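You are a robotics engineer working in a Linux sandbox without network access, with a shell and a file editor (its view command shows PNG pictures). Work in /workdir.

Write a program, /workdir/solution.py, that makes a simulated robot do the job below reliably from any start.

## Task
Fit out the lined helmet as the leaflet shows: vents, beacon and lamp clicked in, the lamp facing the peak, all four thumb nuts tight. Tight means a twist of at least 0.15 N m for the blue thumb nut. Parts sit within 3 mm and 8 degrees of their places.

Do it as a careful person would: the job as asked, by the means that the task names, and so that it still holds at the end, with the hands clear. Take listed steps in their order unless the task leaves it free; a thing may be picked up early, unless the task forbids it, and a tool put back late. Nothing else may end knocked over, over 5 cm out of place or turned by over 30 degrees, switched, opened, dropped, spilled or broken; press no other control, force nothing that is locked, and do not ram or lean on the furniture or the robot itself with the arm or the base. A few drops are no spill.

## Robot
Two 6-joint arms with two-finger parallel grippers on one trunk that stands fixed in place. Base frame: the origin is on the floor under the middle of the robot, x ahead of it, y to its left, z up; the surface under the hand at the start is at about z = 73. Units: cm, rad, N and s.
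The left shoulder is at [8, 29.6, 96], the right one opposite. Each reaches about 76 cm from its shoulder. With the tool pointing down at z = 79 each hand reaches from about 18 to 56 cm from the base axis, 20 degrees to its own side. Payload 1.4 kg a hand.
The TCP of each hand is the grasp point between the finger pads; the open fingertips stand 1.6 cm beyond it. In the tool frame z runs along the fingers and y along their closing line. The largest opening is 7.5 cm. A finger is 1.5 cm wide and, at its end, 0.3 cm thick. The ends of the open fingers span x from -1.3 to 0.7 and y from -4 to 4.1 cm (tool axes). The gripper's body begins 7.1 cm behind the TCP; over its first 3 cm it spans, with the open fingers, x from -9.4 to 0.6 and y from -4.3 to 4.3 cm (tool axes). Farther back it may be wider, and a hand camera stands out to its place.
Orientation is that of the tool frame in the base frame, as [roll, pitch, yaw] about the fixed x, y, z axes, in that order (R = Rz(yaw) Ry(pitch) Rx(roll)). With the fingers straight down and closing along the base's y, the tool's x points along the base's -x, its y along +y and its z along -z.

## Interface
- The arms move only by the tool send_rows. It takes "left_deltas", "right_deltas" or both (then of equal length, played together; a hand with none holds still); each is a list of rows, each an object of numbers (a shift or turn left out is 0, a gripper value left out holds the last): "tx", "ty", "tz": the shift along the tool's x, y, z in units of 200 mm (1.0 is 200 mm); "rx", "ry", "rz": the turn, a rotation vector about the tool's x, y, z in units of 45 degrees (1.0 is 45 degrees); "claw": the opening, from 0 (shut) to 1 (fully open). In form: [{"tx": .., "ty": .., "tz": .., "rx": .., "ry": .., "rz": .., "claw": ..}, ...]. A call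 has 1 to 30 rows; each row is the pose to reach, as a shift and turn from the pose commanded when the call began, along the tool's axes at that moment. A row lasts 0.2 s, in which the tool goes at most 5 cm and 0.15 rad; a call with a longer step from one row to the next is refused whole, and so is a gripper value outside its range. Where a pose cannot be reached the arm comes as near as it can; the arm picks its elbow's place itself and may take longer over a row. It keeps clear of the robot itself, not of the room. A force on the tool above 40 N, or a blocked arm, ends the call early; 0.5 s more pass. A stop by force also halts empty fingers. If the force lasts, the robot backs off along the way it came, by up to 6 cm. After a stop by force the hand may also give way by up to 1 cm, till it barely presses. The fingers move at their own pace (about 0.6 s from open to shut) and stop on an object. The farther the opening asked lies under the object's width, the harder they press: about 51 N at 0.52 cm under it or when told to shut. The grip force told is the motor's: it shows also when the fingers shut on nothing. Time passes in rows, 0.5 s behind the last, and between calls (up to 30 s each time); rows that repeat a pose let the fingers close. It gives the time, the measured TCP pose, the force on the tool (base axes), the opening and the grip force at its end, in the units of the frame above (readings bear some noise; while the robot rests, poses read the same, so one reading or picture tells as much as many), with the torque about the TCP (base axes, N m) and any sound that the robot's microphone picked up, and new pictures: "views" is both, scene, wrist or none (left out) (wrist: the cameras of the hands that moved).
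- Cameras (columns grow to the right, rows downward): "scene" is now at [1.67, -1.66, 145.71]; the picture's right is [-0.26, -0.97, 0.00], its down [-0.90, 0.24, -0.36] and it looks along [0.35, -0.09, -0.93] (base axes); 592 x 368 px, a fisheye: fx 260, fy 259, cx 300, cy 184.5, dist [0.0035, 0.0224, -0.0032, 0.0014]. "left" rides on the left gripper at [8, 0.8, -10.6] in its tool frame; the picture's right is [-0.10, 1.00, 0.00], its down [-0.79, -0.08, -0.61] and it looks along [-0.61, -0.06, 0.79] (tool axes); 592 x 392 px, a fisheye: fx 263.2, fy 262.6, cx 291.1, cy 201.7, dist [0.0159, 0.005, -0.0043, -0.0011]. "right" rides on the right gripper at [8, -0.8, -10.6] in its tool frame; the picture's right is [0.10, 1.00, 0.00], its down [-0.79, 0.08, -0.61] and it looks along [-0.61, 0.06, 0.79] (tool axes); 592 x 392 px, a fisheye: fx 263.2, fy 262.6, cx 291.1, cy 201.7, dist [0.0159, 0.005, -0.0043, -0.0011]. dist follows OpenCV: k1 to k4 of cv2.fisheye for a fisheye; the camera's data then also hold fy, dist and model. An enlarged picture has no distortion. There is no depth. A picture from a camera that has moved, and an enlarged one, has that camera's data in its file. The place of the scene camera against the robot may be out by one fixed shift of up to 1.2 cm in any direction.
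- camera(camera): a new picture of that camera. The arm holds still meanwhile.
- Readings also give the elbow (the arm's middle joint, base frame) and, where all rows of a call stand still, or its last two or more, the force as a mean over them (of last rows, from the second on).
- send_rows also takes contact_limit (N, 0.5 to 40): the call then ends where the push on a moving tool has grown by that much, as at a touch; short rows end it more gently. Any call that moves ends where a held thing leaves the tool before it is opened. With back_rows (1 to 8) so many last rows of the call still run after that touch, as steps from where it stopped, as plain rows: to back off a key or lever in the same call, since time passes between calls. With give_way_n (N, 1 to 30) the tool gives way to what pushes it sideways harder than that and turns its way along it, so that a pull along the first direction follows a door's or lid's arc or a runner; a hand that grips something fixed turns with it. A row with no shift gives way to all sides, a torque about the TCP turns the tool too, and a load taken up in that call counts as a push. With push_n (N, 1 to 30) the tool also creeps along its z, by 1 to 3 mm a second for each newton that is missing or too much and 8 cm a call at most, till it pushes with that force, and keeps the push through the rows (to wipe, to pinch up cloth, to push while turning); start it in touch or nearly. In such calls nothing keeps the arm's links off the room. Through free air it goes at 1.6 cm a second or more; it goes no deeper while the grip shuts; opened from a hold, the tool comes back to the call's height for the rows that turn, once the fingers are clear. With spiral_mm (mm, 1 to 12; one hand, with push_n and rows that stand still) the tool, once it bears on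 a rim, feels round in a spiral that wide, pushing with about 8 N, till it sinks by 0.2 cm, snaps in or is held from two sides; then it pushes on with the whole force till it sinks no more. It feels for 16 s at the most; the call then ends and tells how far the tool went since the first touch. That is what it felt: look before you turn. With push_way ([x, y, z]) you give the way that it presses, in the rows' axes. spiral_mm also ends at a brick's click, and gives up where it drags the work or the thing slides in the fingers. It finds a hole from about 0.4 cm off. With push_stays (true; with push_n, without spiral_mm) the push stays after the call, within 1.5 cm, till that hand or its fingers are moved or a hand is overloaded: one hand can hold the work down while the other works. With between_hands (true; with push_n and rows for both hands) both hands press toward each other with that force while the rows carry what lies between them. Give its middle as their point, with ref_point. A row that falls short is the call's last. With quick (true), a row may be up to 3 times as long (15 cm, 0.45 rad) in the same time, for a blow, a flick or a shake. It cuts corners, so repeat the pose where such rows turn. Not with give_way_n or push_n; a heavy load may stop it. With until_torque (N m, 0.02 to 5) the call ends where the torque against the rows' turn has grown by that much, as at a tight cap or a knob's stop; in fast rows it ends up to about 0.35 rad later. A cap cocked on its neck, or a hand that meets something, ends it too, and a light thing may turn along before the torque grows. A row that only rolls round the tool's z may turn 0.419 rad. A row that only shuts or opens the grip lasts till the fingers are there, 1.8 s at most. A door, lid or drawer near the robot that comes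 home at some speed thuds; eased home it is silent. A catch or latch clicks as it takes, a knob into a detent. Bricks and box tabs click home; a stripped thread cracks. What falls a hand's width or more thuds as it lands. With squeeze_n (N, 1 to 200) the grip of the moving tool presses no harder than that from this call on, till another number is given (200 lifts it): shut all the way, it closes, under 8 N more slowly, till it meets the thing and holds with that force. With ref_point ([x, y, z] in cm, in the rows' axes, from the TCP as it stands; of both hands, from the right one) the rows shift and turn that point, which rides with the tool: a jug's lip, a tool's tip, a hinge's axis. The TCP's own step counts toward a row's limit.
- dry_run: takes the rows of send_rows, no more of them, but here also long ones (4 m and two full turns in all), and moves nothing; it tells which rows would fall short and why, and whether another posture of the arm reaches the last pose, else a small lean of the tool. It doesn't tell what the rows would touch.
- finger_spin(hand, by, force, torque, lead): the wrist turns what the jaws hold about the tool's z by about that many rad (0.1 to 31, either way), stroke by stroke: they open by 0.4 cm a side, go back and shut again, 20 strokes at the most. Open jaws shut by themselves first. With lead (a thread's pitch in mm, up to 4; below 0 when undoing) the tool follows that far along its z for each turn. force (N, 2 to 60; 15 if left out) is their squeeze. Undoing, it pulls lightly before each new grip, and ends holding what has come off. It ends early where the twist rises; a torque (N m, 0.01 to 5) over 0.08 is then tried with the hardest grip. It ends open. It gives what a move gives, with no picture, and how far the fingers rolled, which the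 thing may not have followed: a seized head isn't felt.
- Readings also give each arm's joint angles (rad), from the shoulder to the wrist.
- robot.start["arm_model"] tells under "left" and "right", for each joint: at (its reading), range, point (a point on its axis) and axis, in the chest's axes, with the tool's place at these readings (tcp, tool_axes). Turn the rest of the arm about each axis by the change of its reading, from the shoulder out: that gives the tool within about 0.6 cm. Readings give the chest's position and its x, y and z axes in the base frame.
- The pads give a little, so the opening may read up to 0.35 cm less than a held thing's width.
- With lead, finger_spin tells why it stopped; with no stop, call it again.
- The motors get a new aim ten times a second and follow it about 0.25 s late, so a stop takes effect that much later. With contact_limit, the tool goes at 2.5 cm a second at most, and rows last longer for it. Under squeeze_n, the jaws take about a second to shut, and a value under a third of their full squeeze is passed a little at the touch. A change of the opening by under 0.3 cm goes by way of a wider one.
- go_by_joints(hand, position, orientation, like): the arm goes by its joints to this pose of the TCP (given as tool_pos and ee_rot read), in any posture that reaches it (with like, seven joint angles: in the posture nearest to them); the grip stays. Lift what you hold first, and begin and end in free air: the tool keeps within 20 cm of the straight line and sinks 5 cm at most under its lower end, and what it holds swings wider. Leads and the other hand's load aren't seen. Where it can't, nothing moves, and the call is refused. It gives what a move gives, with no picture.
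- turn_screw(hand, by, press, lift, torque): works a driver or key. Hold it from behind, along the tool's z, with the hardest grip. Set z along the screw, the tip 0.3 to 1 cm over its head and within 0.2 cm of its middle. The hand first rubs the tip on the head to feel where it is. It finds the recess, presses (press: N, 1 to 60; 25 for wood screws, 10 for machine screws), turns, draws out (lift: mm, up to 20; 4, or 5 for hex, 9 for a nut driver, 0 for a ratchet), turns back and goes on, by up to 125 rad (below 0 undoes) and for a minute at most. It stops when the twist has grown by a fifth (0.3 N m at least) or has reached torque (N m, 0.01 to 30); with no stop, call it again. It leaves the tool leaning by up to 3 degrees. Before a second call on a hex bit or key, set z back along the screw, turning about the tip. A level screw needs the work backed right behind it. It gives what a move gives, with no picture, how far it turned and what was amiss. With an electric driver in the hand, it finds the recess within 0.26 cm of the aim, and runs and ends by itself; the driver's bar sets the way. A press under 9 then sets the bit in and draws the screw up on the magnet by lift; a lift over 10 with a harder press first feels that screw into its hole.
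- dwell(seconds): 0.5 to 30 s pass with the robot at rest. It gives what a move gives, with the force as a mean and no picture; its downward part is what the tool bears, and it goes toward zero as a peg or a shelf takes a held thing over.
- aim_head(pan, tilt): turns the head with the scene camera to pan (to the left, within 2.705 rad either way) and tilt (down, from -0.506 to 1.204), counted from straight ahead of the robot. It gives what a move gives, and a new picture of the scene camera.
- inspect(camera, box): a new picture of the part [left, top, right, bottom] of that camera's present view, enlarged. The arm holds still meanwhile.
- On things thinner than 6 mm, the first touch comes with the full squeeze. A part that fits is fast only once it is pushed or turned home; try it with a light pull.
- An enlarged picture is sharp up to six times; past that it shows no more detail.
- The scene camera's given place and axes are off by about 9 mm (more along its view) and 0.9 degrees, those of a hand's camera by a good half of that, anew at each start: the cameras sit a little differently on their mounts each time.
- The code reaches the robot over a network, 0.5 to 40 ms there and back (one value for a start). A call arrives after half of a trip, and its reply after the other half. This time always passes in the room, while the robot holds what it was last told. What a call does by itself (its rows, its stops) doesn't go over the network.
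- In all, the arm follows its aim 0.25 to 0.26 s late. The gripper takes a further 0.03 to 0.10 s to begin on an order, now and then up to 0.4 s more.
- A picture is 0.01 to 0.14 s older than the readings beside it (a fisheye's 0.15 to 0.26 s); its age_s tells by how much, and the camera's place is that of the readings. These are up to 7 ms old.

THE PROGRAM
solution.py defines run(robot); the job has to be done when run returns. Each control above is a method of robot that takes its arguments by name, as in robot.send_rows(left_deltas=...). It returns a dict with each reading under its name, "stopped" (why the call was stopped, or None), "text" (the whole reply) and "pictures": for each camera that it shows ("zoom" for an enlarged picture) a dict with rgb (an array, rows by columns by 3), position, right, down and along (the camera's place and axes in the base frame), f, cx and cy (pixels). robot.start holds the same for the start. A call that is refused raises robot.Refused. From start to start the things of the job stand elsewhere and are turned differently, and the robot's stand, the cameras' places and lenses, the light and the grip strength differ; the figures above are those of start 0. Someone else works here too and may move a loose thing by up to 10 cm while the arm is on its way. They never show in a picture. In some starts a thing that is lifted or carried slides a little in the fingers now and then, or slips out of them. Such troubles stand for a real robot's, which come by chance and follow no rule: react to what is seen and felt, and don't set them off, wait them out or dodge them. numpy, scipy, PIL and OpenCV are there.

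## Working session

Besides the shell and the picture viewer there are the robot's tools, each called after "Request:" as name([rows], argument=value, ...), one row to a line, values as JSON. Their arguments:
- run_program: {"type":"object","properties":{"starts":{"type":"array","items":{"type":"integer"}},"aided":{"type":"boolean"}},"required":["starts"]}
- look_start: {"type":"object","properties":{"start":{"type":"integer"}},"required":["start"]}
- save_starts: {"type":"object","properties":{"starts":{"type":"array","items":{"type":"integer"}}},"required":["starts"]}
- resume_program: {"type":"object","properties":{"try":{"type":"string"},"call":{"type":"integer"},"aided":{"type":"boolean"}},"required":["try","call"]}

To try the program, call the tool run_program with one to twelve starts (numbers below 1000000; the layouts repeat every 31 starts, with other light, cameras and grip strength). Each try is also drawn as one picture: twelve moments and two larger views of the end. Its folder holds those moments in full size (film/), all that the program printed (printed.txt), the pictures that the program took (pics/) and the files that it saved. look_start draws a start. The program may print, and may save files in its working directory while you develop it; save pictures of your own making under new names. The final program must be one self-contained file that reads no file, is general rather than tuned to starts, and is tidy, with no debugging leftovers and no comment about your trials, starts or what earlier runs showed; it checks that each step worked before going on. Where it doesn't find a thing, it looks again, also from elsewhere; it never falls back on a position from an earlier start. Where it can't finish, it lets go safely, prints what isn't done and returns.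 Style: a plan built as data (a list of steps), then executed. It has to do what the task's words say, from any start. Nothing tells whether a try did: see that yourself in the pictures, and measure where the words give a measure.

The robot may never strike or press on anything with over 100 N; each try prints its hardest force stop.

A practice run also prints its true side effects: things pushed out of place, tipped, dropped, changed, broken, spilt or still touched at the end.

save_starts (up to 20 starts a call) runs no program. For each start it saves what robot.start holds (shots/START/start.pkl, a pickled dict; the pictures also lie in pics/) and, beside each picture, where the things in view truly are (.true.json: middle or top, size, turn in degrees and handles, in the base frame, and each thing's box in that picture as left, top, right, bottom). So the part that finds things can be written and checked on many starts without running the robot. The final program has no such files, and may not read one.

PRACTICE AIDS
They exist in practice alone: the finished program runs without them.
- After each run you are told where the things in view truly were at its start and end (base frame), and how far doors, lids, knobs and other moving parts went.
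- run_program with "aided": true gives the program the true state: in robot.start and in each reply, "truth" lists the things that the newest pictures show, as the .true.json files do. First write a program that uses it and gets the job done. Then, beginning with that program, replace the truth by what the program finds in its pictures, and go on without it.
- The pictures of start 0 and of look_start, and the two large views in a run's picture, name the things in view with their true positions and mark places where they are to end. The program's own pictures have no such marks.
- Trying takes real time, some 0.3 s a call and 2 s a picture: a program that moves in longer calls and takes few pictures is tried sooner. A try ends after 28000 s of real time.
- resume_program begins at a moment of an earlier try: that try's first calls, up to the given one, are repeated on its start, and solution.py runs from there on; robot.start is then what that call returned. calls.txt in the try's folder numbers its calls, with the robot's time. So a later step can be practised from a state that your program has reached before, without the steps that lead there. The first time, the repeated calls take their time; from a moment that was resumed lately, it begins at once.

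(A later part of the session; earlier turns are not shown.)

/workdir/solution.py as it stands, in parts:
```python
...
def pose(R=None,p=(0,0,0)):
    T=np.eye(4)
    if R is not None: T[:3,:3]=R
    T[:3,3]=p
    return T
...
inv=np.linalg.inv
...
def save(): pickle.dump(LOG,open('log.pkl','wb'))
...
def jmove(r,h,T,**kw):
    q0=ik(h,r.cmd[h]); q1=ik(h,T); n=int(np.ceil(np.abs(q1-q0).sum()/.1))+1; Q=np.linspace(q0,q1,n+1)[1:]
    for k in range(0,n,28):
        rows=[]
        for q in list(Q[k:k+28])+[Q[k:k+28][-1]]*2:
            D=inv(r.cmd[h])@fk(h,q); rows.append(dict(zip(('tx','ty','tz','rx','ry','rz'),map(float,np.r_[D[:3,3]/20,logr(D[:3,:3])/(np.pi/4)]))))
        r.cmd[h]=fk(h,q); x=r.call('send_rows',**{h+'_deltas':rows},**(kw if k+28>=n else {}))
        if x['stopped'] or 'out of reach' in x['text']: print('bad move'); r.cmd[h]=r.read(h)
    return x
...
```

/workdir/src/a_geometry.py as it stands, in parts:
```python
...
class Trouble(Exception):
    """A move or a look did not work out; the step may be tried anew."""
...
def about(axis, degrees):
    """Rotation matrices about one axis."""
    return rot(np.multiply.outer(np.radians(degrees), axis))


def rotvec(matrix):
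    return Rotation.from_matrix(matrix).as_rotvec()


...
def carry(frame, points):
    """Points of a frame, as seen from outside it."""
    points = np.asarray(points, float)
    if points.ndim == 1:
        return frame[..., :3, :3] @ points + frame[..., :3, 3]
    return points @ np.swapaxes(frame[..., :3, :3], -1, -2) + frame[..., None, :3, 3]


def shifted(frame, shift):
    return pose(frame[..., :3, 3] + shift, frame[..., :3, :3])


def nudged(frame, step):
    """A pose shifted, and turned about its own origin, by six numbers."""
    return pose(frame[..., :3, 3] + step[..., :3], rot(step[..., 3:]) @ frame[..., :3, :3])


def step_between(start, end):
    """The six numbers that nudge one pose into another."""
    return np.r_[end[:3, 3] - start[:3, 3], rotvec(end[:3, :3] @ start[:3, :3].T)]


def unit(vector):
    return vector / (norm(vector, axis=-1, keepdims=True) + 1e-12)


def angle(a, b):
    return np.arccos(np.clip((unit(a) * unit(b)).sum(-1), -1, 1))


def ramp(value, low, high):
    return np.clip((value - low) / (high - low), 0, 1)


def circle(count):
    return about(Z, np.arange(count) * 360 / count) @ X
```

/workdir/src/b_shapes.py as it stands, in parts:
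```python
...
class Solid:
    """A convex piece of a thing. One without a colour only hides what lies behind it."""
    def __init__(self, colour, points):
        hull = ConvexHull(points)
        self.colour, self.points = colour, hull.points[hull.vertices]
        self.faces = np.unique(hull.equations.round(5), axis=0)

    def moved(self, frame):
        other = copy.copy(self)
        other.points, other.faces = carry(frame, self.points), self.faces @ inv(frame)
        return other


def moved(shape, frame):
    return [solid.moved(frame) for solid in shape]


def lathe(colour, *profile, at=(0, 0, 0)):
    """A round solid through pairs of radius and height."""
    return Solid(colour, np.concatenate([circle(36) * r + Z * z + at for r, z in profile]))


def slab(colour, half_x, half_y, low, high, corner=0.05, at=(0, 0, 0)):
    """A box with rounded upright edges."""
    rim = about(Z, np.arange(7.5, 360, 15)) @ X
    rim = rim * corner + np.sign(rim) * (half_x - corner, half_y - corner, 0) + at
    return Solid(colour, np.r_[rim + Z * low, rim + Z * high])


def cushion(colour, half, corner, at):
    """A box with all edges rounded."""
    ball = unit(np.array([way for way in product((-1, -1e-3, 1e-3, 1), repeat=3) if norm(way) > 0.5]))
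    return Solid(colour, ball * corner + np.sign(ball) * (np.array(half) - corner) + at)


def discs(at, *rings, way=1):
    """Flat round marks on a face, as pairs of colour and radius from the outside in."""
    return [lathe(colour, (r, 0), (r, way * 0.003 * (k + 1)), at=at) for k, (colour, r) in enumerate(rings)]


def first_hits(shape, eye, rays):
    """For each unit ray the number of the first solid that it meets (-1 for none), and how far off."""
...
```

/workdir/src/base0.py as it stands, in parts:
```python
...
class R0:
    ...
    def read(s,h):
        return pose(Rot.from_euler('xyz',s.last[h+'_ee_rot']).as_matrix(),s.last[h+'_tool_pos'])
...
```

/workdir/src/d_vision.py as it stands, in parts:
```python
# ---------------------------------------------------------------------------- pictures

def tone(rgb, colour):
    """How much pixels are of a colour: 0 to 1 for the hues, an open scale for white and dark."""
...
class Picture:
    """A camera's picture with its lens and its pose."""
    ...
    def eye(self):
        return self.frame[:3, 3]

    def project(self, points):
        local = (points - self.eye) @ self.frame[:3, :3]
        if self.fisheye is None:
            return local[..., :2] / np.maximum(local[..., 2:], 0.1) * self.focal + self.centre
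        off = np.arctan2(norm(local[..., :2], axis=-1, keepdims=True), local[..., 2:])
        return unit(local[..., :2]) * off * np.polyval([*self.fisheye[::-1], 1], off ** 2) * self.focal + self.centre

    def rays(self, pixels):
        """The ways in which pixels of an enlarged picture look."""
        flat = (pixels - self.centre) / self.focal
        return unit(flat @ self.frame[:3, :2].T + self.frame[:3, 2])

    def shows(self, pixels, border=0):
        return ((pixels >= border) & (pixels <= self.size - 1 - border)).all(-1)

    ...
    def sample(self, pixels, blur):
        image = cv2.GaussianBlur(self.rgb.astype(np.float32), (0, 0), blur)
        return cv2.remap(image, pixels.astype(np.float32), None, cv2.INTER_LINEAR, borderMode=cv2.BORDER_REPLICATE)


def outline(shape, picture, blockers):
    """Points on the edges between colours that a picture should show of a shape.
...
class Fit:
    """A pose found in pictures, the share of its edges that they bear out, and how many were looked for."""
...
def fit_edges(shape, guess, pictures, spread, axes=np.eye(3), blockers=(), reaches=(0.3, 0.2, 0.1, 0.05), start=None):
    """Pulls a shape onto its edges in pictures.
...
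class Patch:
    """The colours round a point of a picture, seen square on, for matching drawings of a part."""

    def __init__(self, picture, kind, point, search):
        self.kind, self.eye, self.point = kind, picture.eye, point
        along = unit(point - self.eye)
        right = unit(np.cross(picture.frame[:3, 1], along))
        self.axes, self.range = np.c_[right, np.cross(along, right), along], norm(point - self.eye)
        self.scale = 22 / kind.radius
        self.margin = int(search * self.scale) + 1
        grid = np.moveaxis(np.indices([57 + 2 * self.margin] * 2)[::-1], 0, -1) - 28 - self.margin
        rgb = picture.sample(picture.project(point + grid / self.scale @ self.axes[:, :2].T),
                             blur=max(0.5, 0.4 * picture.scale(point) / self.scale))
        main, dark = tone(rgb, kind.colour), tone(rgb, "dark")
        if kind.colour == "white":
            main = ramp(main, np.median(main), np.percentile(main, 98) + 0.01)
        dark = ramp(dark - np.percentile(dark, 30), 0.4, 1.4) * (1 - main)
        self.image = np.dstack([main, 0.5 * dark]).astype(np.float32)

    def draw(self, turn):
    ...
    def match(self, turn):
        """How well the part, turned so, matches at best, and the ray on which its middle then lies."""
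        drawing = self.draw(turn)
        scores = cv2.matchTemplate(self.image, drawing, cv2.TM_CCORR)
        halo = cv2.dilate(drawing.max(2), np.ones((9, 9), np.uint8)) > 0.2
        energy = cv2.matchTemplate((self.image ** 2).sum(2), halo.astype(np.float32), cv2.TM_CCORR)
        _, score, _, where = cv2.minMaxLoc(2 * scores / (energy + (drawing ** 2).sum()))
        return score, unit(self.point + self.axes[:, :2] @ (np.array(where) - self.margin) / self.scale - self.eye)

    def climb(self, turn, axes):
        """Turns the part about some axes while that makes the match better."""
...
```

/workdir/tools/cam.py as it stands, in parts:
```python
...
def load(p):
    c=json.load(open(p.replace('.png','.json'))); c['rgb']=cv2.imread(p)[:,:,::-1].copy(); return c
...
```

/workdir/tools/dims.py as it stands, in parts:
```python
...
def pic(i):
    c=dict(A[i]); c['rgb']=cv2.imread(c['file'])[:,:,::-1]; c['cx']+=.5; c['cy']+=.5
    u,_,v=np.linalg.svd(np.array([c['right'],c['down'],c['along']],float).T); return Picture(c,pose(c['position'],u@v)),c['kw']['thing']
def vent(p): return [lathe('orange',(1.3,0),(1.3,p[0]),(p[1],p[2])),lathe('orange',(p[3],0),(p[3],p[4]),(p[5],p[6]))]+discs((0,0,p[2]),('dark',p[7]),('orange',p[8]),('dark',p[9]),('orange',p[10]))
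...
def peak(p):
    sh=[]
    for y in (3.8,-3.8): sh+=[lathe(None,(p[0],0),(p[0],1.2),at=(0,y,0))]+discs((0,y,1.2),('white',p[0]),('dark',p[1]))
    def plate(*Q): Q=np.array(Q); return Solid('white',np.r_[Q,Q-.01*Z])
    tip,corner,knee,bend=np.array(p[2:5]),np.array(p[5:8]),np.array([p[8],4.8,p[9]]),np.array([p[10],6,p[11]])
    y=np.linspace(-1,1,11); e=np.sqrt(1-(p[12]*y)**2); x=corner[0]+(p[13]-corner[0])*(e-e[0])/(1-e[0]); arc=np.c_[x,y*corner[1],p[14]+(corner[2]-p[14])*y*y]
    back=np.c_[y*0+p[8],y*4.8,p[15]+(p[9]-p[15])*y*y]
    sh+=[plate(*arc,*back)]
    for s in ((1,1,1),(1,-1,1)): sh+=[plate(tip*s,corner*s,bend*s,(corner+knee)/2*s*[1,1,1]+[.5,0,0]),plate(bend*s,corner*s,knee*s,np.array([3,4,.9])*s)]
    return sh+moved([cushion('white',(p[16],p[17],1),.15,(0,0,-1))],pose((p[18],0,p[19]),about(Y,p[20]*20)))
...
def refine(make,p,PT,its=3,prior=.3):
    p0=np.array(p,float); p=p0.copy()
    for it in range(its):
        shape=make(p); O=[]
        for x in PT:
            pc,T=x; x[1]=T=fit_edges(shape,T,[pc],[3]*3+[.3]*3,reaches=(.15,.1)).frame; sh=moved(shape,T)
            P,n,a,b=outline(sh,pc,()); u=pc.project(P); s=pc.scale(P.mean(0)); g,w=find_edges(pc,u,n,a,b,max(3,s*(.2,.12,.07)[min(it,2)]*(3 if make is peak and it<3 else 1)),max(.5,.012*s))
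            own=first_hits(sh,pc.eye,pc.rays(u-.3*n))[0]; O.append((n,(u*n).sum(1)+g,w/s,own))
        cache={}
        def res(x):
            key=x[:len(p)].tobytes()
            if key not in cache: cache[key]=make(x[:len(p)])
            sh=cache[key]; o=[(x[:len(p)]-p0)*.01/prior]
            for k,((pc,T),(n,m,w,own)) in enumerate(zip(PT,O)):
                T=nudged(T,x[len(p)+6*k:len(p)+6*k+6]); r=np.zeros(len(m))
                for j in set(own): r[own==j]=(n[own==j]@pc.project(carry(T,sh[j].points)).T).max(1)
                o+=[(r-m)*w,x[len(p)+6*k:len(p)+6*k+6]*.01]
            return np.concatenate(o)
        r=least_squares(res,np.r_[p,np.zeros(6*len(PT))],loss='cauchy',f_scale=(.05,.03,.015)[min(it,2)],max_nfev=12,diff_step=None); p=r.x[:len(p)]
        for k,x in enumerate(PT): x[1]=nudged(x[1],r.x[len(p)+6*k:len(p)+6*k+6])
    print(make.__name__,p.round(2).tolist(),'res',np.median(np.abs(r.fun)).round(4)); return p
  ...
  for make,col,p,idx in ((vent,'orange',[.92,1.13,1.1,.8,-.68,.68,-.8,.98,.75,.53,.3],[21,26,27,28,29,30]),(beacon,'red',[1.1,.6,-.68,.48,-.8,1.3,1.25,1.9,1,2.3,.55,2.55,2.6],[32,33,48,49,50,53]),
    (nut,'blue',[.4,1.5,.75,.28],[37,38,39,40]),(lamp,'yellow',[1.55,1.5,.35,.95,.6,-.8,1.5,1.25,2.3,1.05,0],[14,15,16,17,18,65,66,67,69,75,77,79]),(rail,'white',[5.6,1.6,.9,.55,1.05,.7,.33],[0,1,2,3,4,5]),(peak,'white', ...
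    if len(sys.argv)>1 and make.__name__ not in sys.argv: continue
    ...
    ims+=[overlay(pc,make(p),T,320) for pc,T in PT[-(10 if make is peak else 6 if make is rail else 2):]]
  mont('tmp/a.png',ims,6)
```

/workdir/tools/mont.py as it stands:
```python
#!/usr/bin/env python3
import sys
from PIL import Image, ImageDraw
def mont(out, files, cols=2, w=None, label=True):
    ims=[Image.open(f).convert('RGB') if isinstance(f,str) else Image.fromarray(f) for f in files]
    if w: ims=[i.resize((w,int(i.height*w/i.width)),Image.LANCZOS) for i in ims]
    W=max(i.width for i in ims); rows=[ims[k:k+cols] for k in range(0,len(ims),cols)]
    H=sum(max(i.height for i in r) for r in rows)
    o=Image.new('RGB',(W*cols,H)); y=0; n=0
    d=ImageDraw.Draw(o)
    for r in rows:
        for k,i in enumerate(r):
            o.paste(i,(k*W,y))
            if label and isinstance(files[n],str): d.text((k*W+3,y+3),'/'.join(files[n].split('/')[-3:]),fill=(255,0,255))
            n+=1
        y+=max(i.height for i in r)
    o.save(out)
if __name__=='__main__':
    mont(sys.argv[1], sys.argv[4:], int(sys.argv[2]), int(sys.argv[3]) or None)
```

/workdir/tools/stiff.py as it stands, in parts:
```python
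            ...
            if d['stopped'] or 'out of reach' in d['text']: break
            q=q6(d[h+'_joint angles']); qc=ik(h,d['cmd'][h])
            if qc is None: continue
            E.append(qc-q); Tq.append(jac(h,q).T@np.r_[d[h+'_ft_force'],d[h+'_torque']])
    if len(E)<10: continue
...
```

View /workdir/tmp/a.png

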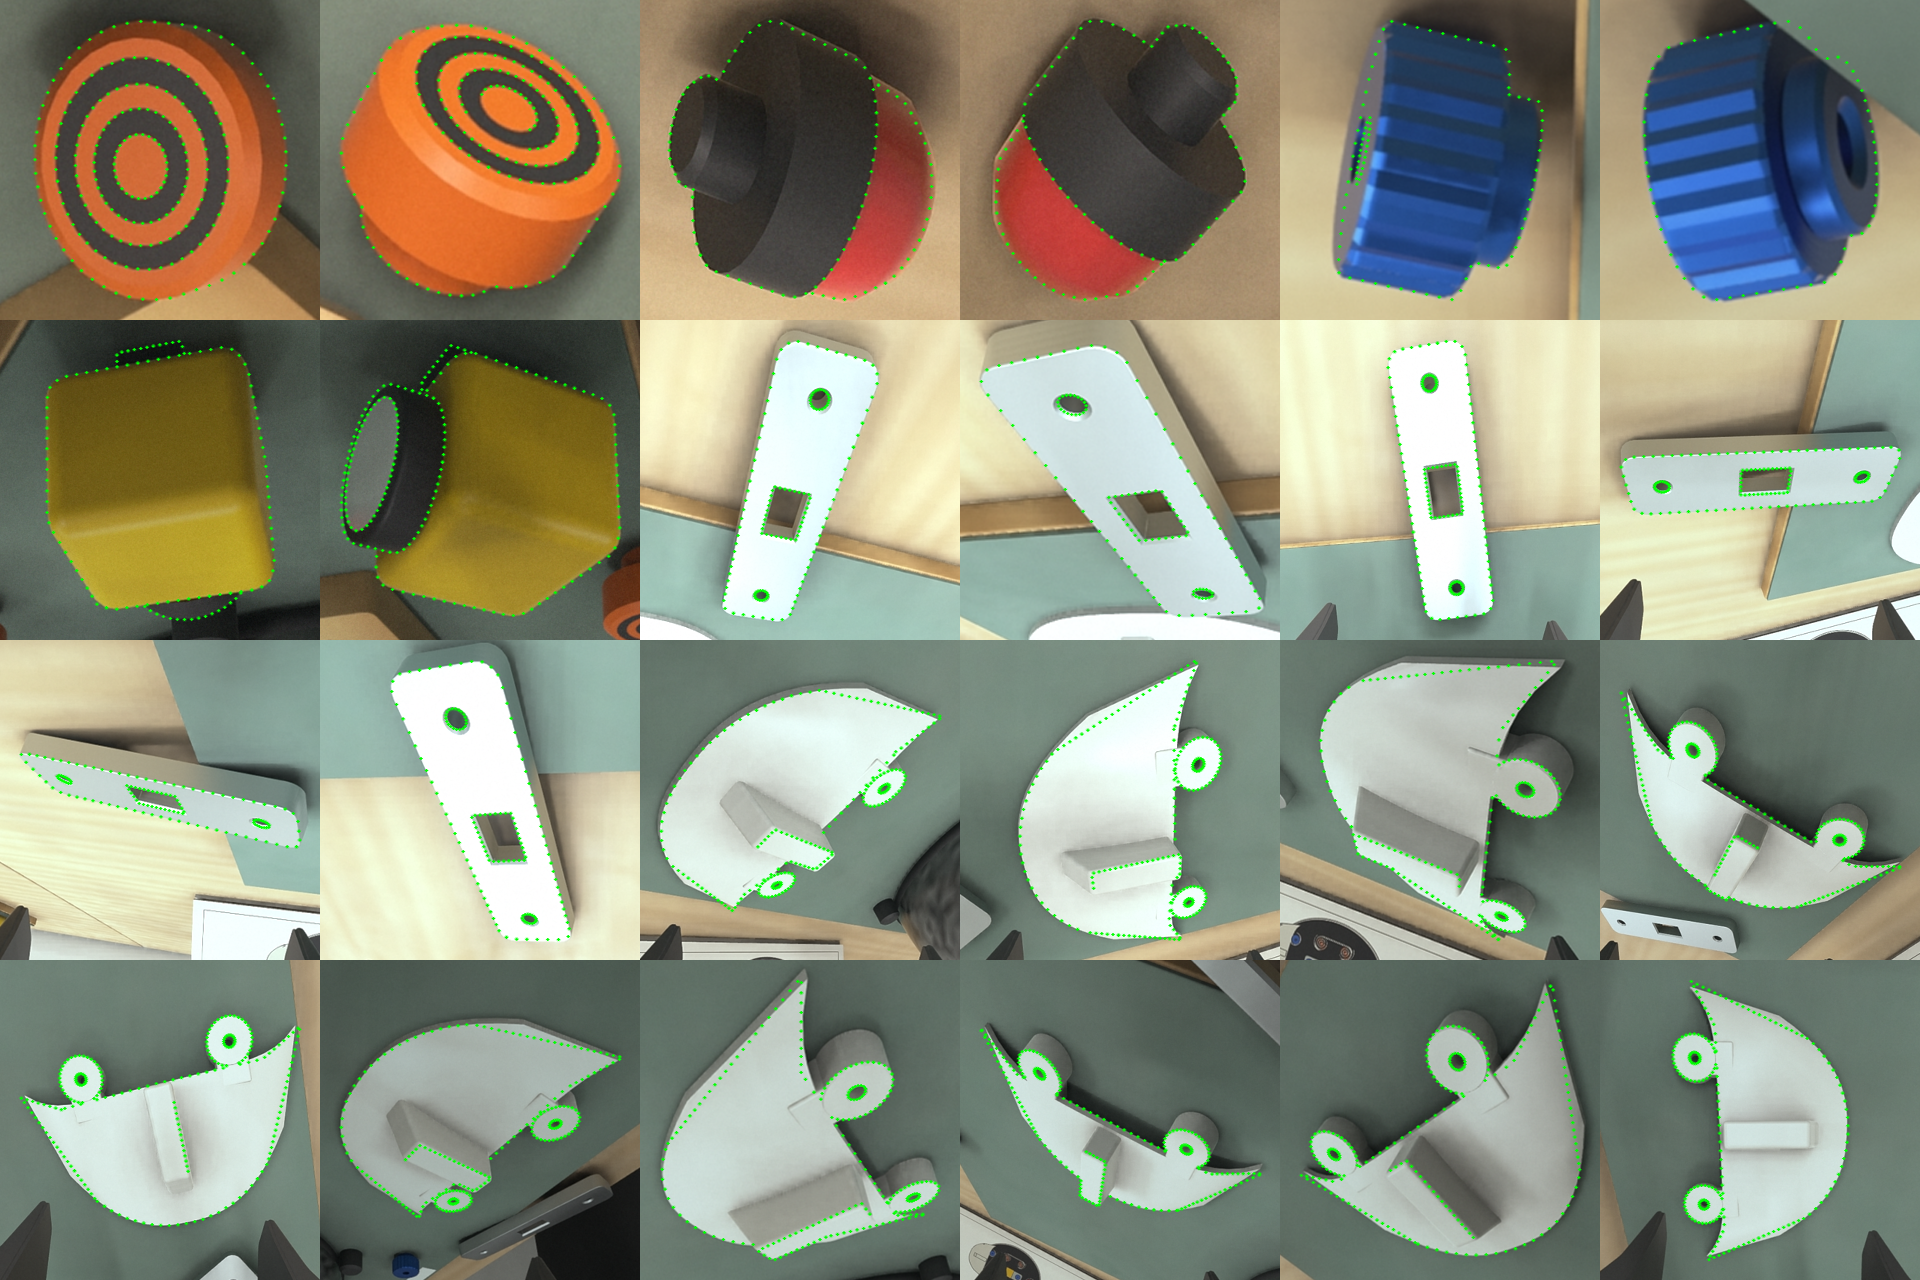

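```bash
cd /workdir && python3 - <<'E'
s=open('tools/dims.py').read()
s=s.replace("e=np.sqrt(1-(p[12]*y)**2); x=corner[0]+(p[13]-corner[0])*(e-e[0])/(1-e[0]);","x=p[13]+(corner[0]-p[13]+p[12])*y*y-p[12]*y**4;").replace("1.1,1,.7,.8,.83,8.5,.6,1.3,","1.1,1,.7,.8,1,8.5,.6,1.45,")
s=s.replace("mont('tmp/a.png',ims,6)","mont('tmp/a.png',ims,5)")
open('tools/dims.py','w').write(s)
E
time python3 tools/dims.py peak 2>&1 | sed 's/np.float64//g' | tail -3
```

```text
t 0.477872633934021
peak [1.1, 0.27, -0.08, 7.25, 0.39, 4.6, 5.89, 0.31, 1.09, 1.22, 1.13, 0.82, 1.85, 8.51, 0.26, 1.23, 2.26, 0.67, 3.6, 2.9, 0.17] res 0.0101
[(0.8), (0.76), (0.75), (0.73), (0.77), (0.8), (0.72), (0.73), (0.73), (0.75)] [7, 7, 5, 3, 6, 4, 4, 2, 2, 3]
real	0m16.402s
user	0m18.988s
sys	0m0.851s
```

View /workdir/tmp/a.png

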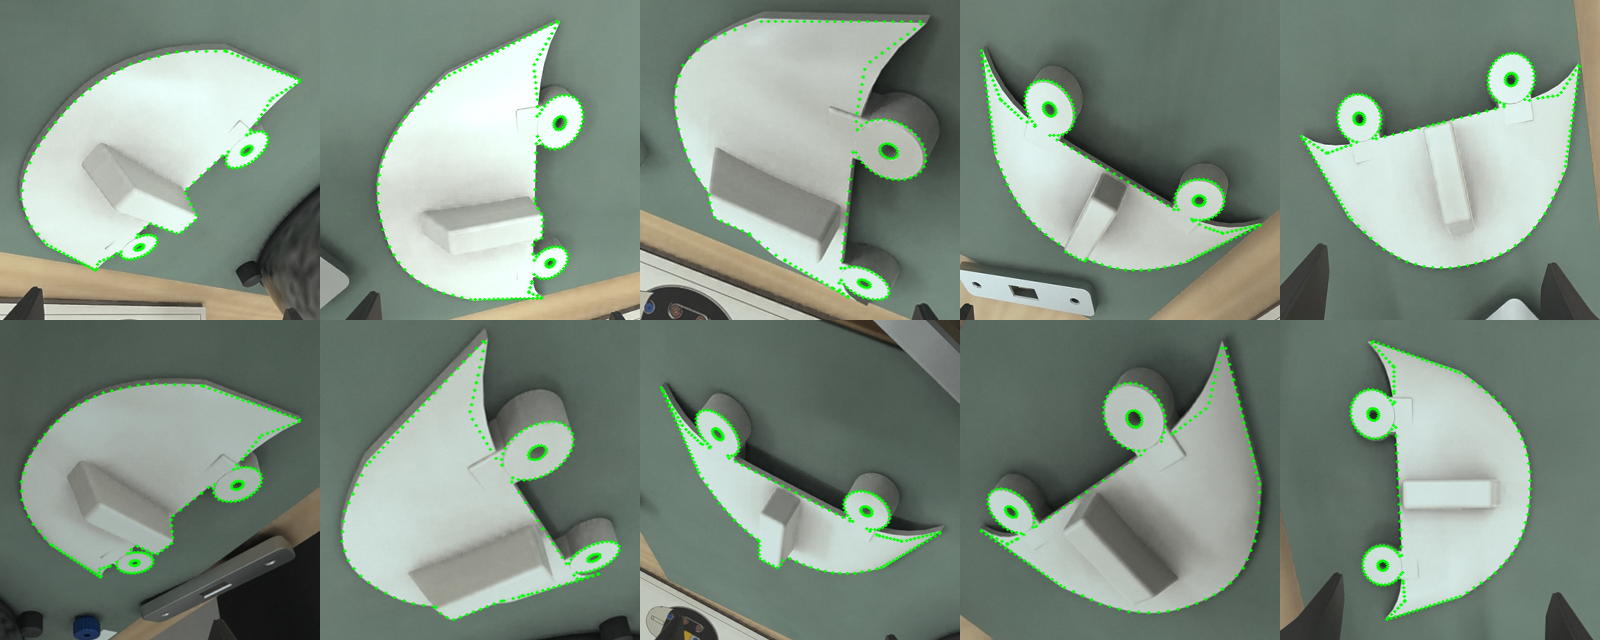

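```bash
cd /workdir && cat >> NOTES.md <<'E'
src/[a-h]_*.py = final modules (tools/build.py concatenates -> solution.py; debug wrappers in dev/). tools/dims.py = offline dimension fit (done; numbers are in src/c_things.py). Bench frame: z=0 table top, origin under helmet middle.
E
python3 - <<'E'
s=open('src/b_shapes.py').read()
s=s.replace('''        self.faces = np.unique(hull.equations.round(5), axis=0)
''','''        self.faces = np.unique(hull.equations.round(5), axis=0)
        self.is_mark = hull.volume < 0.02 * hull.area
''')
s=s.rstrip('\n')+'''


def clearances(shape, points, radii, enough=4.0):
    """How far balls stay from a shape, up to what is enough."""
    flat, sizes = points.reshape(-1, 3), np.broadcast_to(radii, points.shape[:-1]).ravel()
    least = np.full(len(flat), enough)
    lows, highs = flat.T - (sizes + enough), flat.T + (sizes + enough)
    for solid in shape:
        if solid.is_mark:
            continue
        low, high = solid.points.min(0)[:, None], solid.points.max(0)[:, None]
        near = np.flatnonzero(((lows < high) & (highs > low)).all(0))
        for first in range(0, len(near), 4000):
            some = near[first:first + 4000]
            away = (solid.faces[:, :3] @ flat[some].T + solid.faces[:, 3:]).max(0)
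            least[some] = np.minimum(least[some], away - sizes[some])
    return least.reshape(points.shape[:-1])


'''
s=s.replace('''def slab(colour, half_x''','''def box(*spans, colour=None):
    return Solid(colour, np.array(list(product(*spans)), float))


def slab(colour, half_x''').replace("corner=0.05, at","corner, at")
open('src/b_shapes.py','w').write(s)
E
cat > src/c_things.py <<'E'
# ---------------------------------------------------------------------------- the kit and the bench

@dataclass
class Grip:
    """Two opposite sides by which a part can be held.

    The fingertips stay within the band, a span of heights in the part.
    """
    centre: tuple
    closing: np.ndarray
    width: float
    band: tuple = (-9, 9)
    fits: bool = True


class Kind:
    """A sort of part. Its own origin lies in the face that comes to rest on the helmet.

    Spins are the turns about z that leave it the same, rests the ways in which it lies on a
    table, the first of them upright, and leans other ways in which it may be propped up.
    """

    def __init__(self, name, colour, shape, grips, spins, rests, leans=()):
        self.name, self.colour, self.shape, self.grips = name, colour, shape, grips
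        self.spins, self.rests = about(Z, spins), np.array(rests)
        self.points = np.concatenate([solid.points for solid in shape])
        self.middle = (self.points.min(0) + self.points.max(0)) / 2
        self.radius = norm(self.points - self.middle, axis=1).max()
        faces = shape[0].faces
        self.partings = np.array([faces[(solid.points @ faces[:, :3].T + faces[:, 3]).min(0).argmax()]
                                  for solid in shape])
        self.turns = [turn for rest in [*rests, *leans] for turn in self.headings(rest)]

    def headings(self, rest, step=15):
        """A way of lying, turned every way on the table."""
        if len(self.spins) > 2 and abs(rest[2, 2]) > 0.999:
            return rest[None]
        return about(Z, range(0, 360, step)) @ rest

    def difference(self, turn, other):
        """The angle between two turns of the part, where it matters."""
        if len(self.spins) > 2:
            return angle(turn[:3, 2], other[:3, 2])
        return min(norm(rotvec(turn[:3, :3].T @ other[:3, :3] @ spin)) for spin in self.spins)

    def lying(self, turn, under):
        """The pose of the part on a surface, with its middle over a point of that surface."""
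        return pose(under - np.r_[(turn @ self.middle)[:2], (self.points @ turn[2]).min()], turn)


@dataclass(eq=False)
class Thing:
    kind: Kind
    frame: np.ndarray

    @property
    def middle(self):
        return carry(self.frame, self.kind.middle)

    @property
    def shape(self):
        return moved(self.kind.shape, self.frame)


def peak_shape():
    def plate(points):
        return Solid("white", np.r_[points, points - 0.01 * Z])

    shape = []
    for y in (3.8, -3.8):
        shape += [lathe(None, (1.1, 0), (1.1, 1.2), at=(0, y, 0)), *discs((0, y, 1.2), ("white", 1.1), ("dark", 0.28))]
    s = np.linspace(-1, 1, 11)
    front = np.c_[8.5 - 2.05 * s ** 2 - 1.85 * s ** 4, 5.9 * s, np.full(11, 0.29)]
    shape.append(plate(np.r_[front, [(1.1, 4.8, 1.2), (1.1, -4.8, 1.2)]]))
    wing = np.array([(-0.08, 7.23, 0.35), (0.75, 6, 0.85), (4.6, 5.9, 0.29), (3.4, 4.9, 0.7), (1.1, 4.8, 1.2)])
    shape += [plate(points * (1, side, 1)) for side in (1, -1) for points in (wing[:4], wing[1:])]
    return shape + [cushion("white", (2.25, 0.66, 1.1), 0.15, (3.6, 0, 1.85))]


ROUND = range(0, 360, 15)
VENT = Kind(
    "vent", "orange",
    [lathe("orange", (1.3, 0), (1.3, 0.95), (1.14, 1.1)), lathe("orange", (0.8, 0), (0.8, -0.68), (0.66, -0.8)),
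     *discs((0, 0, 1.1), ("dark", 0.98), ("orange", 0.75), ("dark", 0.53), ("orange", 0.3))],
    [Grip((0, 0, 0.5), Y, 2.6, band=(0.2, 0.8)), Grip((0, 0, 0.15), Z, 1.9, fits=False)],
    ROUND, about(Y, [0, 54, 90, 180]), about(Y, [22, 120, 152]))
BEACON = Kind(
    "beacon", "red",
    [lathe("dark", (1.4, 0), (1.4, 1.11)), lathe("dark", (0.6, 0), (0.6, -0.68), (0.48, -0.8)),
     lathe("red", (1.3, 1.11), (1.24, 1.9), (0.96, 2.35), (0.72, 2.52), (0, 2.61))],
    [Grip((0, 0, 0.6), Y, 2.8, band=(0.2, 1.3))],
    ROUND, about(Y, [0, 42, 90]), about(Y, [20, 68, 104, 130, 158, 180]))
NUT = Kind(
    "thumb nut", "blue",
    [lathe("blue", (1.1, 0.4), (1.1, 1.4), (1.02, 1.49)), lathe("blue", (0.74, 0), (0.74, 0.4)),
     *discs((0, 0, 1.49), ("dark", 0.29)), *discs((0, 0, 0), ("dark", 0.36), way=-1)],
    [Grip((0, 0, 0.9), Y, 2.2, band=(0.35, 1.2)), Grip((0, 0, 0.75), Z, 1.5, fits=False)],
    ROUND, about(Y, [0, 90, 48, 180]), about(Y, [22, 120, 152]))
LAMP = Kind(
    "lamp", "yellow",
    [cushion("yellow", (1.58, 1.7, 1.5), 0.37, (-0.15, 0, 1.5)),
     box((-0.98, 0.98), (-0.58, 0.58), (-0.79, 0), colour="dark"),
     *moved([lathe("dark", (1.29, 1.43), (1.29, 2.13)), *discs((0, 0, 2.13), ("white", 1.08))],
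            pose((0, 0, 1.56), about(Y, 90)))],
    [Grip((0, 0, 1.4), Y, 3.4), Grip((0.2, 0, 1.55), X, 3.85), Grip((0, 0, 1.1), Z, 3.8, fits=False)],
    [0], [*about(Y, [0, 90, 180, -90]), *about(X, [90, -90])], [*about(Y, [45, -50]), *about(X, [40, -40])])
RAIL = Kind(
    "rail", "white",
    [slab(None, 5.6, 1.6, 0, 0.88, 0.6), slab("white", 5.58, 1.59, 0.88, 0.89, 0.6),
     box((-1.02, 1.02), (-0.7, 0.7), (0.89, 0.893), colour="dark")],
    [Grip((x, 0, 0.45), Y, 3.2, band=(0.22, 0.68)) for x in (0, 2, -2)],
    [0, 180], [np.eye(3)], about(Y, [12]))
PEAK = Kind(
    "peak", "white", peak_shape(),
    [Grip((3.2, 0, 2), Y, 1.3, band=(1.45, 9))],
    [0], [np.eye(3)])

SOCKET_HEIGHT = 14.2
CROWN = np.array([0, 0, SOCKET_HEIGHT])
SOCKETS = [(x, y, 1.0) for x in (5.2, -5.2) for y in (-2.8, 3.2)] + [(0, 9.4, 0.8)]
STUDS = [(0, 4.2, 14.7, 16.6), (0, -4.2, 14.7, 16.6), (3.8, -9, 12.9, 15.1), (-3.8, -9, 12.9, 15.1)]


def helmet_shape():
    dome = [circle(24) * (10.7, 13.4, 0) * np.cos(up) + Z * (1.2 + 13 * np.sin(up)) for up in np.linspace(0, 1.5, 8)]
    shape = [Solid(None, np.concatenate(dome)), lathe(None, (1.7, 8), (1.7, SOCKET_HEIGHT), at=(0, 9.4, 0))]
    shape += [slab(None, 1.7, 4.7, 9, SOCKET_HEIGHT, 1.69, at=(x, 0.2, 0)) for x in (5.2, -5.2)]
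    for x, y, ring in SOCKETS:
        shape += discs((x, y, SOCKET_HEIGHT), ("white", ring + 0.085), ("dark", ring - 0.085))
    for x, y, foot, tip in STUDS:
        shape += [lathe(None, (1.1, 7), (1.1, foot), at=(x, y, 0)), lathe(None, (0.27, foot), (0.27, tip), at=(x, y, 0))]
    return shape


HELMET = helmet_shape()
BOARD_X, BOARD_Y, BOARD_TOP = (-17.5, 12.5), (-40, 36), 1.2
TABLE_X, TABLE_Y = (-22.5, 57.5), (-62, 58)
SURFACES = [box(TABLE_X, (TABLE_Y[0] - 40, TABLE_Y[1]), (-10, 0)), box(BOARD_X, BOARD_Y, (-5, BOARD_TOP)),
            box((-1.9, 9.2), (22.2, 33.2), (-5, 2.8)), box((-10.3, -5.3), (22.2, 33.2), (-5, 2.8))]
PEGS = [lathe(None, (0.9, 0), (0.9, 3.2), at=(x, y, 0)) for x in (8.9, -8.9) for y in (9.3, -9.3)]
WALLS = [box((-90, 90), (TABLE_Y[1], 90), (-10, 150)), box((TABLE_X[1], 90), (-150, 90), (-10, 150))]
LEAFLET_FACE = np.array([(-9.65, 21, 0), (-9.65, -21, 0), (0, -21, 26.5), (0, 21, 26.5)])
LEAFLET = Solid(None, np.r_[LEAFLET_FACE, LEAFLET_FACE * (-1, 1, 1)])


E
cat > src/e_arm.py <<'E'
# ---------------------------------------------------------------------------- the arms

UPPER_ARM, FOREARM, CRANK, WRIST_LINK = 26.4, 25.226, 0.2405, 7.4
WRIST_TO_TOOL = np.array([4.4, 0, 16.64])
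LIMITS = np.array([(-2.583, 3.019), (-1.536, 2.059), (CRANK + 0.05, 3.054), (-1.536, 1.536), (0.035, 3.107),
                   (-2.059, 2.059)])
PARKED = np.array([0, -0.55, 1.75, 1.3, np.pi / 2, 0])
FRICTION_LAG = np.array([3, 6, 5, 4, 4, 3]) * 1e-3
WIDE_OPEN = 7.5
MOUNTS = {"left": pose((7.95, 0.78, -10.64), rot((-0.4967, -0.5478, 1.6012))),
          "right": pose((7.95, -0.78, -10.64), rot((-0.5333, -0.4842, 1.4148)))}
TRUNK = [box((-20, 16.3), (-46, 46), (77.5, 85.8)), lathe(None, (6, 80), (9, 155)),
         *(lathe(None, (6.3, 80), (6.3, 100), at=(6, y, 0)) for y in (30, -30))]

# Sections of a finger: z, least x, greatest x, thickness.
FINGER = [(1.6, -0.45, 0.55, 0.33), (0.8, -1.15, 0.63, 0.5), (0, -1.85, 0.7, 0.7), (-1, -2.5, 0.7, 1),
          (-2.2, -3.3, 0.7, 1.6), (-3.4, -4.1, 0.65, 2.3), (-4.6, -4.8, 0.6, 2.9)]
FINGER_POINTS = np.array([(x, y, z) for z, low, high, thickness in FINGER
                          for x in np.linspace(low, high, 3) for y in (0, thickness)])
FINGER_SOLIDS = [Solid(None, FINGER_POINTS[part] * (1, side, 1) + (0.05, 0, 0.05))
                 for side in (1, -1) for part in (slice(24), slice(18, None))]
# Balls round the rest of the hand: x, y, z, radius.
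HAND_BALLS = np.array([(8.6, 0, -11.9, 2.4), (4.5, 0, -12.3, 2), (-4.2, 0, -12.8, 3.8),
                       *((x, side * y, z, r) for side in (1, -1) for x, y, z, r in
                         ((-2.3, 4.8, -6.3, 2), (-7.7, 4.8, -5.8, 2.1), (-1.8, 1.8, -8.6, 2.6), (-7, 2.1, -8.7, 2.9)))])


def fingers(tool, opening):
    return [solid.moved(tool @ pose(Y * np.sign(solid.points[:, 1].sum()) * opening / 2)) for solid in FINGER_SOLIDS]


def hand_balls(opening):
    """Middles, in the tool's axes, and radii of the balls that stand for the hand."""
    finger = FINGER_POINTS + np.multiply.outer(opening, Y / 2)[..., None, :]
    body = np.broadcast_to(HAND_BALLS[:, :3], finger.shape[:-2] + (len(HAND_BALLS), 3))
    return (np.concatenate([finger, finger * (1, -1, 1), body], -2),
            np.r_[np.zeros(2 * len(FINGER_POINTS)), HAND_BALLS[:, 3]])


def link_slopes(q):
    """The angles of upper arm, forearm and wrist link from the upright."""
    return q[..., 1], q[..., 1] + q[..., 2] - CRANK, q[..., 1:4].sum(-1)


class Arm:
    """One arm: where it truly is for given joint readings, and how it is moved."""

    def __init__(self, robot, name):
        self.robot, self.name, self.side = robot, name, 1 if name == "right" else -1
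        self.shoulder = np.array([6, -30 * self.side, 96])
        self.lens = robot.start["pictures"][name]
        self.stand, self.mount = np.eye(4), MOUNTS[name]
        self.offsets, self.sag = np.zeros(6), np.zeros(4)
        self.lags = np.array([-FRICTION_LAG, FRICTION_LAG])
        self.load = None
        self.note(robot.start)
        self.aim = self.joints

    def note(self, reply):
        self.joints = np.delete(np.array(reply[self.name + "_joint angles"], float), 2)
        self.opening = reply[self.name + "_width"]
        self.wrench = np.r_[reply[self.name + "_ft_force"], reply[self.name + "_torque"]]
        return reply

    # Kinematics. The ideal arm is the one that the robot's readings and rows speak of.

    def ideal(self, q):
        """The tool's pose in the base frame, and points along the arm."""
        swing, slopes = rot(self.side * q[..., :1] * Z), link_slopes(q)
        out = swing[..., 0]
        points = [self.shoulder + 2 * out]
        for length, slope in zip((UPPER_ARM, FOREARM, WRIST_LINK), slopes):
            points.append(points[-1] + length * (np.sin(slope)[..., None] * out + np.cos(slope)[..., None] * Z))
        _, elbow, bend, wrist = points
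        link = swing @ rot(slopes[2][..., None] * Y)
        turn = link @ rot(self.side * (q[..., 4:5] - np.pi / 2) * X) @ rot(self.side * q[..., 5:] * Z)
        along = [elbow + (bend - elbow) * share for share in (0, 0.25, 0.5, 0.75, 1)] + [wrist, wrist - 6.5 * link[..., 0]]
        return pose(wrist + turn @ WRIST_TO_TOOL, turn), np.stack(along, -2)

    def flex(self, q):
        """By how much the true joint angles differ from the readings."""
        upper, fore, link = map(np.sin, link_slopes(q))
        loads = np.stack([upper + 0.6 * fore + 0.3 * link, fore + 0.4 * link, link, np.cos(q[..., 4])], -1)
        return self.offsets + (loads * self.sag) @ np.eye(6)[1:5]

    def tool_at(self, q):
        return self.stand @ self.ideal(q + self.flex(q))[0]

    @property
    def tool(self):
        return self.tool_at(self.joints)

    def solve(self, tool):
        """The joint readings that bring the tool to a pose, and how far they keep from their limits."""
        tool = inv(self.stand) @ tool
        x, y, z = np.moveaxis(carry(tool, -WRIST_TO_TOOL) - self.shoulder, -1, 0)
        swing = np.arctan2(y, x)
        turn = rot(-swing[..., None] * Z) @ tool[..., :3, :3]
        slope = np.arctan2(turn[..., 0, 2], turn[..., 2, 2]) % (2 * np.pi)
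        out, up = np.hypot(x, y) - 2 - WRIST_LINK * np.sin(slope), z - WRIST_LINK * np.cos(slope)
        stretch = (out ** 2 + up ** 2 - UPPER_ARM ** 2 - FOREARM ** 2) / (2 * UPPER_ARM * FOREARM)
        bend = np.arccos(np.clip(stretch, -1, 1))
        lean = np.arctan2(out, up) - np.arctan2(FOREARM * np.sin(bend), UPPER_ARM + FOREARM * np.cos(bend))
        q = np.stack([self.side * swing, lean, bend + CRANK, slope - lean - bend - CRANK,
                      np.pi / 2 - self.side * np.arcsin(np.clip(turn[..., 1, 2], -1, 1)),
                      self.side * np.arctan2(turn[..., 1, 0], turn[..., 1, 1])], -1)
        q = q - self.flex(q - self.flex(q))
        slack = np.minimum(q - LIMITS[:, 0], LIMITS[:, 1] - q).min(-1)
        return q, np.minimum(slack, bend - 0.05)

    def room(self, q, opening, obstacles, enough=4.0):
        """How far the arm, the hand and what it holds keep from obstacles."""
        tool, links = self.ideal(q + self.flex(q))
        points, radii = hand_balls(opening)
        if self.load:
            held = carry(self.load.frame, self.load.kind.points[::7])
            points, radii = np.r_[points, held], np.r_[radii, np.zeros(len(held))]
        points = carry(self.stand, np.concatenate([carry(tool, points), links], -2))
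        return clearances(obstacles, points, np.r_[radii, [4.8] * links.shape[-2]], enough).min(-1)

    def body(self):
        """The forearm and the hand as they stand, as one obstacle."""
        tool, links = self.ideal(self.joints)
        points = carry(self.stand, np.r_[links, carry(tool, np.r_[HAND_BALLS[:, :3], [(0, 0, 0)]])])
        return Solid(None, np.concatenate([points + corner for corner in product((-3.5, 3.5), repeat=3)]))

    def strides(self, start, end):
        """The length of a move of the joints, in rows at a brisk pace."""
        tools = self.ideal(np.linspace(start, end, 7))[0]
        turns = rotvec(tools[1:, :3, :3] @ np.swapaxes(tools[:-1, :3, :3], 1, 2))
        return 6 * max(norm(np.diff(tools[:, :3, 3], axis=0), axis=1).max() / 3.5, norm(turns, axis=1).max() / 0.12,
                       np.abs(end - start).max() / 0.8)

    def route(self, goal, opening, obstacles):
        """Joint angles to pass on a free way to a goal. The way leaves more room away from its ends."""
        ends = np.array([self.joints, goal])
        places, tight = self.tool_at(ends)[:, :3, 3], self.room(ends, opening, obstacles)

        def free_part(start, end):
            way = np.linspace(start, end, int(3 * self.strides(start, end)) + 3)
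            gone = norm(self.tool_at(way)[:, None, :3, 3] - places, axis=2)
            wanted = np.minimum((np.minimum(0.7 * tight, tight - 0.1) + 0.12 * gone).min(1), 3)
            blocked = np.flatnonzero(self.room(way, opening, obstacles) < wanted)
            return way[blocked[0] * 2 // 3] if len(blocked) else end

        if free_part(self.joints, goal) is goal:
            return [goal]
        random, trees = np.random.default_rng(0), [[[end]] for end in ends]
        for count in range(250):
            between = ends[count % 2] + (ends[1 - count % 2] - ends[count % 2]) * random.uniform(0, 0.6)
            target = between + (PARKED - between) * random.uniform(0, 0.5) + random.normal(0, 0.1 + count / 600, 6)
            target = np.clip(target, LIMITS[:, 0] + 0.15, LIMITS[:, 1] - 0.15)
            for tree in trees:
                branch = min(tree, key=lambda way: norm(way[-1] - target))
                tree.append(branch + [free_part(branch[-1], target)])
            if trees[0][-1][-1] is trees[1][-1][-1]:
                rest, way = trees[0][-1][1:] + trees[1][-1][-2::-1], [self.joints]
                while rest:
                    far = next(k for k in reversed(range(len(rest))) if not k or free_part(way[-1], rest[k]) is rest[k])
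                    way, rest = way + [rest[far]], rest[far + 1:]
                return way[1:]
        raise Trouble(f"no free way for the {self.name} arm")

    # Moves.

    def send(self, path, opening=None, **options):
        """Plays joint angles as rows, and gives what the robot told."""
        told = ""
        for first in range(0, len(path), 30):
            part = np.array(path[first:first + 30])
            rows = []
            for step in inv(self.ideal(self.aim)[0]) @ self.ideal(part)[0]:
                numbers = np.r_[step[:3, 3] / 20, rotvec(step[:3, :3]) / (45 * DEG)].tolist()
                rows.append(dict(zip(("tx", "ty", "tz", "rx", "ry", "rz"), numbers)))
                if opening is not None:
                    rows[-1]["claw"] = float(np.clip(opening / WIDE_OPEN, 0, 1))
            reply = self.note(self.robot.send_rows(**{self.name + "_deltas": rows}, **options))
            told += reply["text"]
            if reply["stopped"] or "out of reach" in reply["text"]:
                self.aim = self.joints
                raise Trouble(f"the {self.name} arm was stopped: {reply['stopped'] or 'out of reach'}")
            self.aim = part[-1]
        return told

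    def anchor(self):
        """Makes the robot's commanded pose a known one. For free air only."""
        tool = self.ideal(self.joints)[0]
        self.aim = self.joints
        self.note(self.robot.go_by_joints(hand=self.name, position=tool[:3, 3].tolist(),
                                          orientation=Rotation.from_matrix(tool[:3, :3]).as_euler("xyz").tolist()))

    def travel(self, goal, obstacles, opening=None):
        """Goes to joint angles round the obstacles, with a soft start and a soft end."""
        way = np.array([self.aim, *self.route(goal, max(self.opening, opening or 0), obstacles)])
        marks = np.cumsum([0] + [self.strides(start, end) + 1e-6 for start, end in zip(way, way[1:])])
        count = int(marks[-1]) + 4
        pace = np.minimum(np.minimum(np.arange(1, count + 1) / 3, np.arange(count, 0, -1) / 4), 1)
        gone = np.cumsum(pace) / pace.sum() * marks[-1]
        self.send(np.stack([np.interp(gone, marks, angles) for angles in way.T], 1), opening)

    def follow(self, tools, opening=None, **options):
        """Leads the tool through poses. Each joint is aimed ahead by what its friction holds it back."""
        path, slack = self.solve(np.array(tools))
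        if slack.min() < 0.015:
            raise Trouble(f"out of the {self.name} arm's reach")
        aims, place, lag = [], self.joints, self.lags.mean(0)
        for q in path:
            moving = np.abs(q - place) > 0.0008
            lag = np.where(moving, np.where(q > place, self.lags[1], self.lags[0]), lag)
            place = np.where(moving, q, place)
            aims.append(q + lag)
        return self.send(aims + aims[-1:] * 2, opening, **options)

    def glide(self, goal, pace=0.6, opening=None, **options):
        """Goes straight to a pose of the tool."""
        step = step_between(self.tool, goal)
        count = int(max(norm(step[:3]), 10 * norm(step[3:])) / pace) + 1
        return self.follow(nudged(self.tool, np.outer(np.arange(1, count + 1) / count, step)), opening, **options)

    def grip(self, opening, squeeze=200):
        return self.send([self.aim] * 2, opening, squeeze_n=squeeze)

    def look(self, points, least=50):
        """An enlarged picture from the hand's camera of the region that holds some points."""
        reply = self.note(zoom(self.robot, self.name, Picture(self.lens, self.tool @ self.mount), points, least))
        return Picture(reply["pictures"]["zoom"], self.tool @ self.mount)


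def zoom(robot, camera, whole, points, least):
    pixels = np.clip(whole.project(np.array(points)), 0, whole.size)
    half = np.clip(np.ptp(pixels, axis=0).max() / 2 + 8, least, 150)
    middle = np.clip((pixels.min(0) + pixels.max(0)) / 2, half, whole.size - half)
    return robot.inspect(camera=camera, box=[int(edge) for edge in (*middle - half, *middle + half)])


E
cat > src/f_bench.py <<'E'
# ---------------------------------------------------------------------------- finding things

def seek(picture, image, points, weights, guess, spread):
    """The pose near a guess at which weighted points gather the most of an image."""
    random, best = np.random.default_rng(0), np.zeros((1, 6))
    for stage in range(9):
        count, width = (4000, 1) if stage < 3 else (2000, 0.9 * 0.68 ** stage)
        around = best[random.integers(len(best), size=count)] * (stage >= 3)
        steps = np.r_[best, around + random.normal(size=(count, 6)) * spread * width]
        pixels = picture.project(carry(nudged(guess, steps), points)).astype(np.float32)
        scores = cv2.remap(image.astype(np.float32), pixels, None, cv2.INTER_LINEAR) @ weights
        best = steps[np.argsort(-scores)[:120 - 13 * stage]]
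    return nudged(guess, best[0]), scores.max() / weights[weights > 0].sum()


def seek_sheet(picture, image, corners, guess, spread):
    """Finds a rectangle that stands out in an image."""
    points, shares = [], np.linspace(0.1, 0.9, 6)[:, None]
    for start, end, onward in zip(corners, np.roll(corners, -1, 0), np.roll(corners, -2, 0)):
        points += [start + (end - start) * shares + unit(onward - end) * inset for inset in (0.6, -0.6, 3, -3)]
    return seek(picture, image, np.concatenate(points), np.tile(np.repeat([1, -1], 6), 8), guess, spread)


def fit_helmet(pictures, guess, fitted, spread, blockers=(), **options):
    """Fits the helmet with the parts that are on it. The spread holds for its crown."""
    shape = moved(HELMET + [solid for thing in fitted for solid in thing.shape], pose(-CROWN))
    fit = fit_edges(shape, guess @ pose(CROWN), pictures, spread, blockers=blockers, **options)
    return Fit(fit.frame @ pose(-CROWN), fit.support, fit.edges)


def seek_helmet(picture, guess, spread, blockers=()):
    """Finds the bare helmet by the bright rings of its sockets."""
    grey = picture.rgb.min(2).astype(np.float32)
    ridges = np.clip(cv2.GaussianBlur(grey, (0, 0), 1.5) - cv2.GaussianBlur(grey, (0, 0), 4), -20, 30)
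    points = np.concatenate([circle(12) * ring + (x, y, 0) for x, y, ring in SOCKETS])
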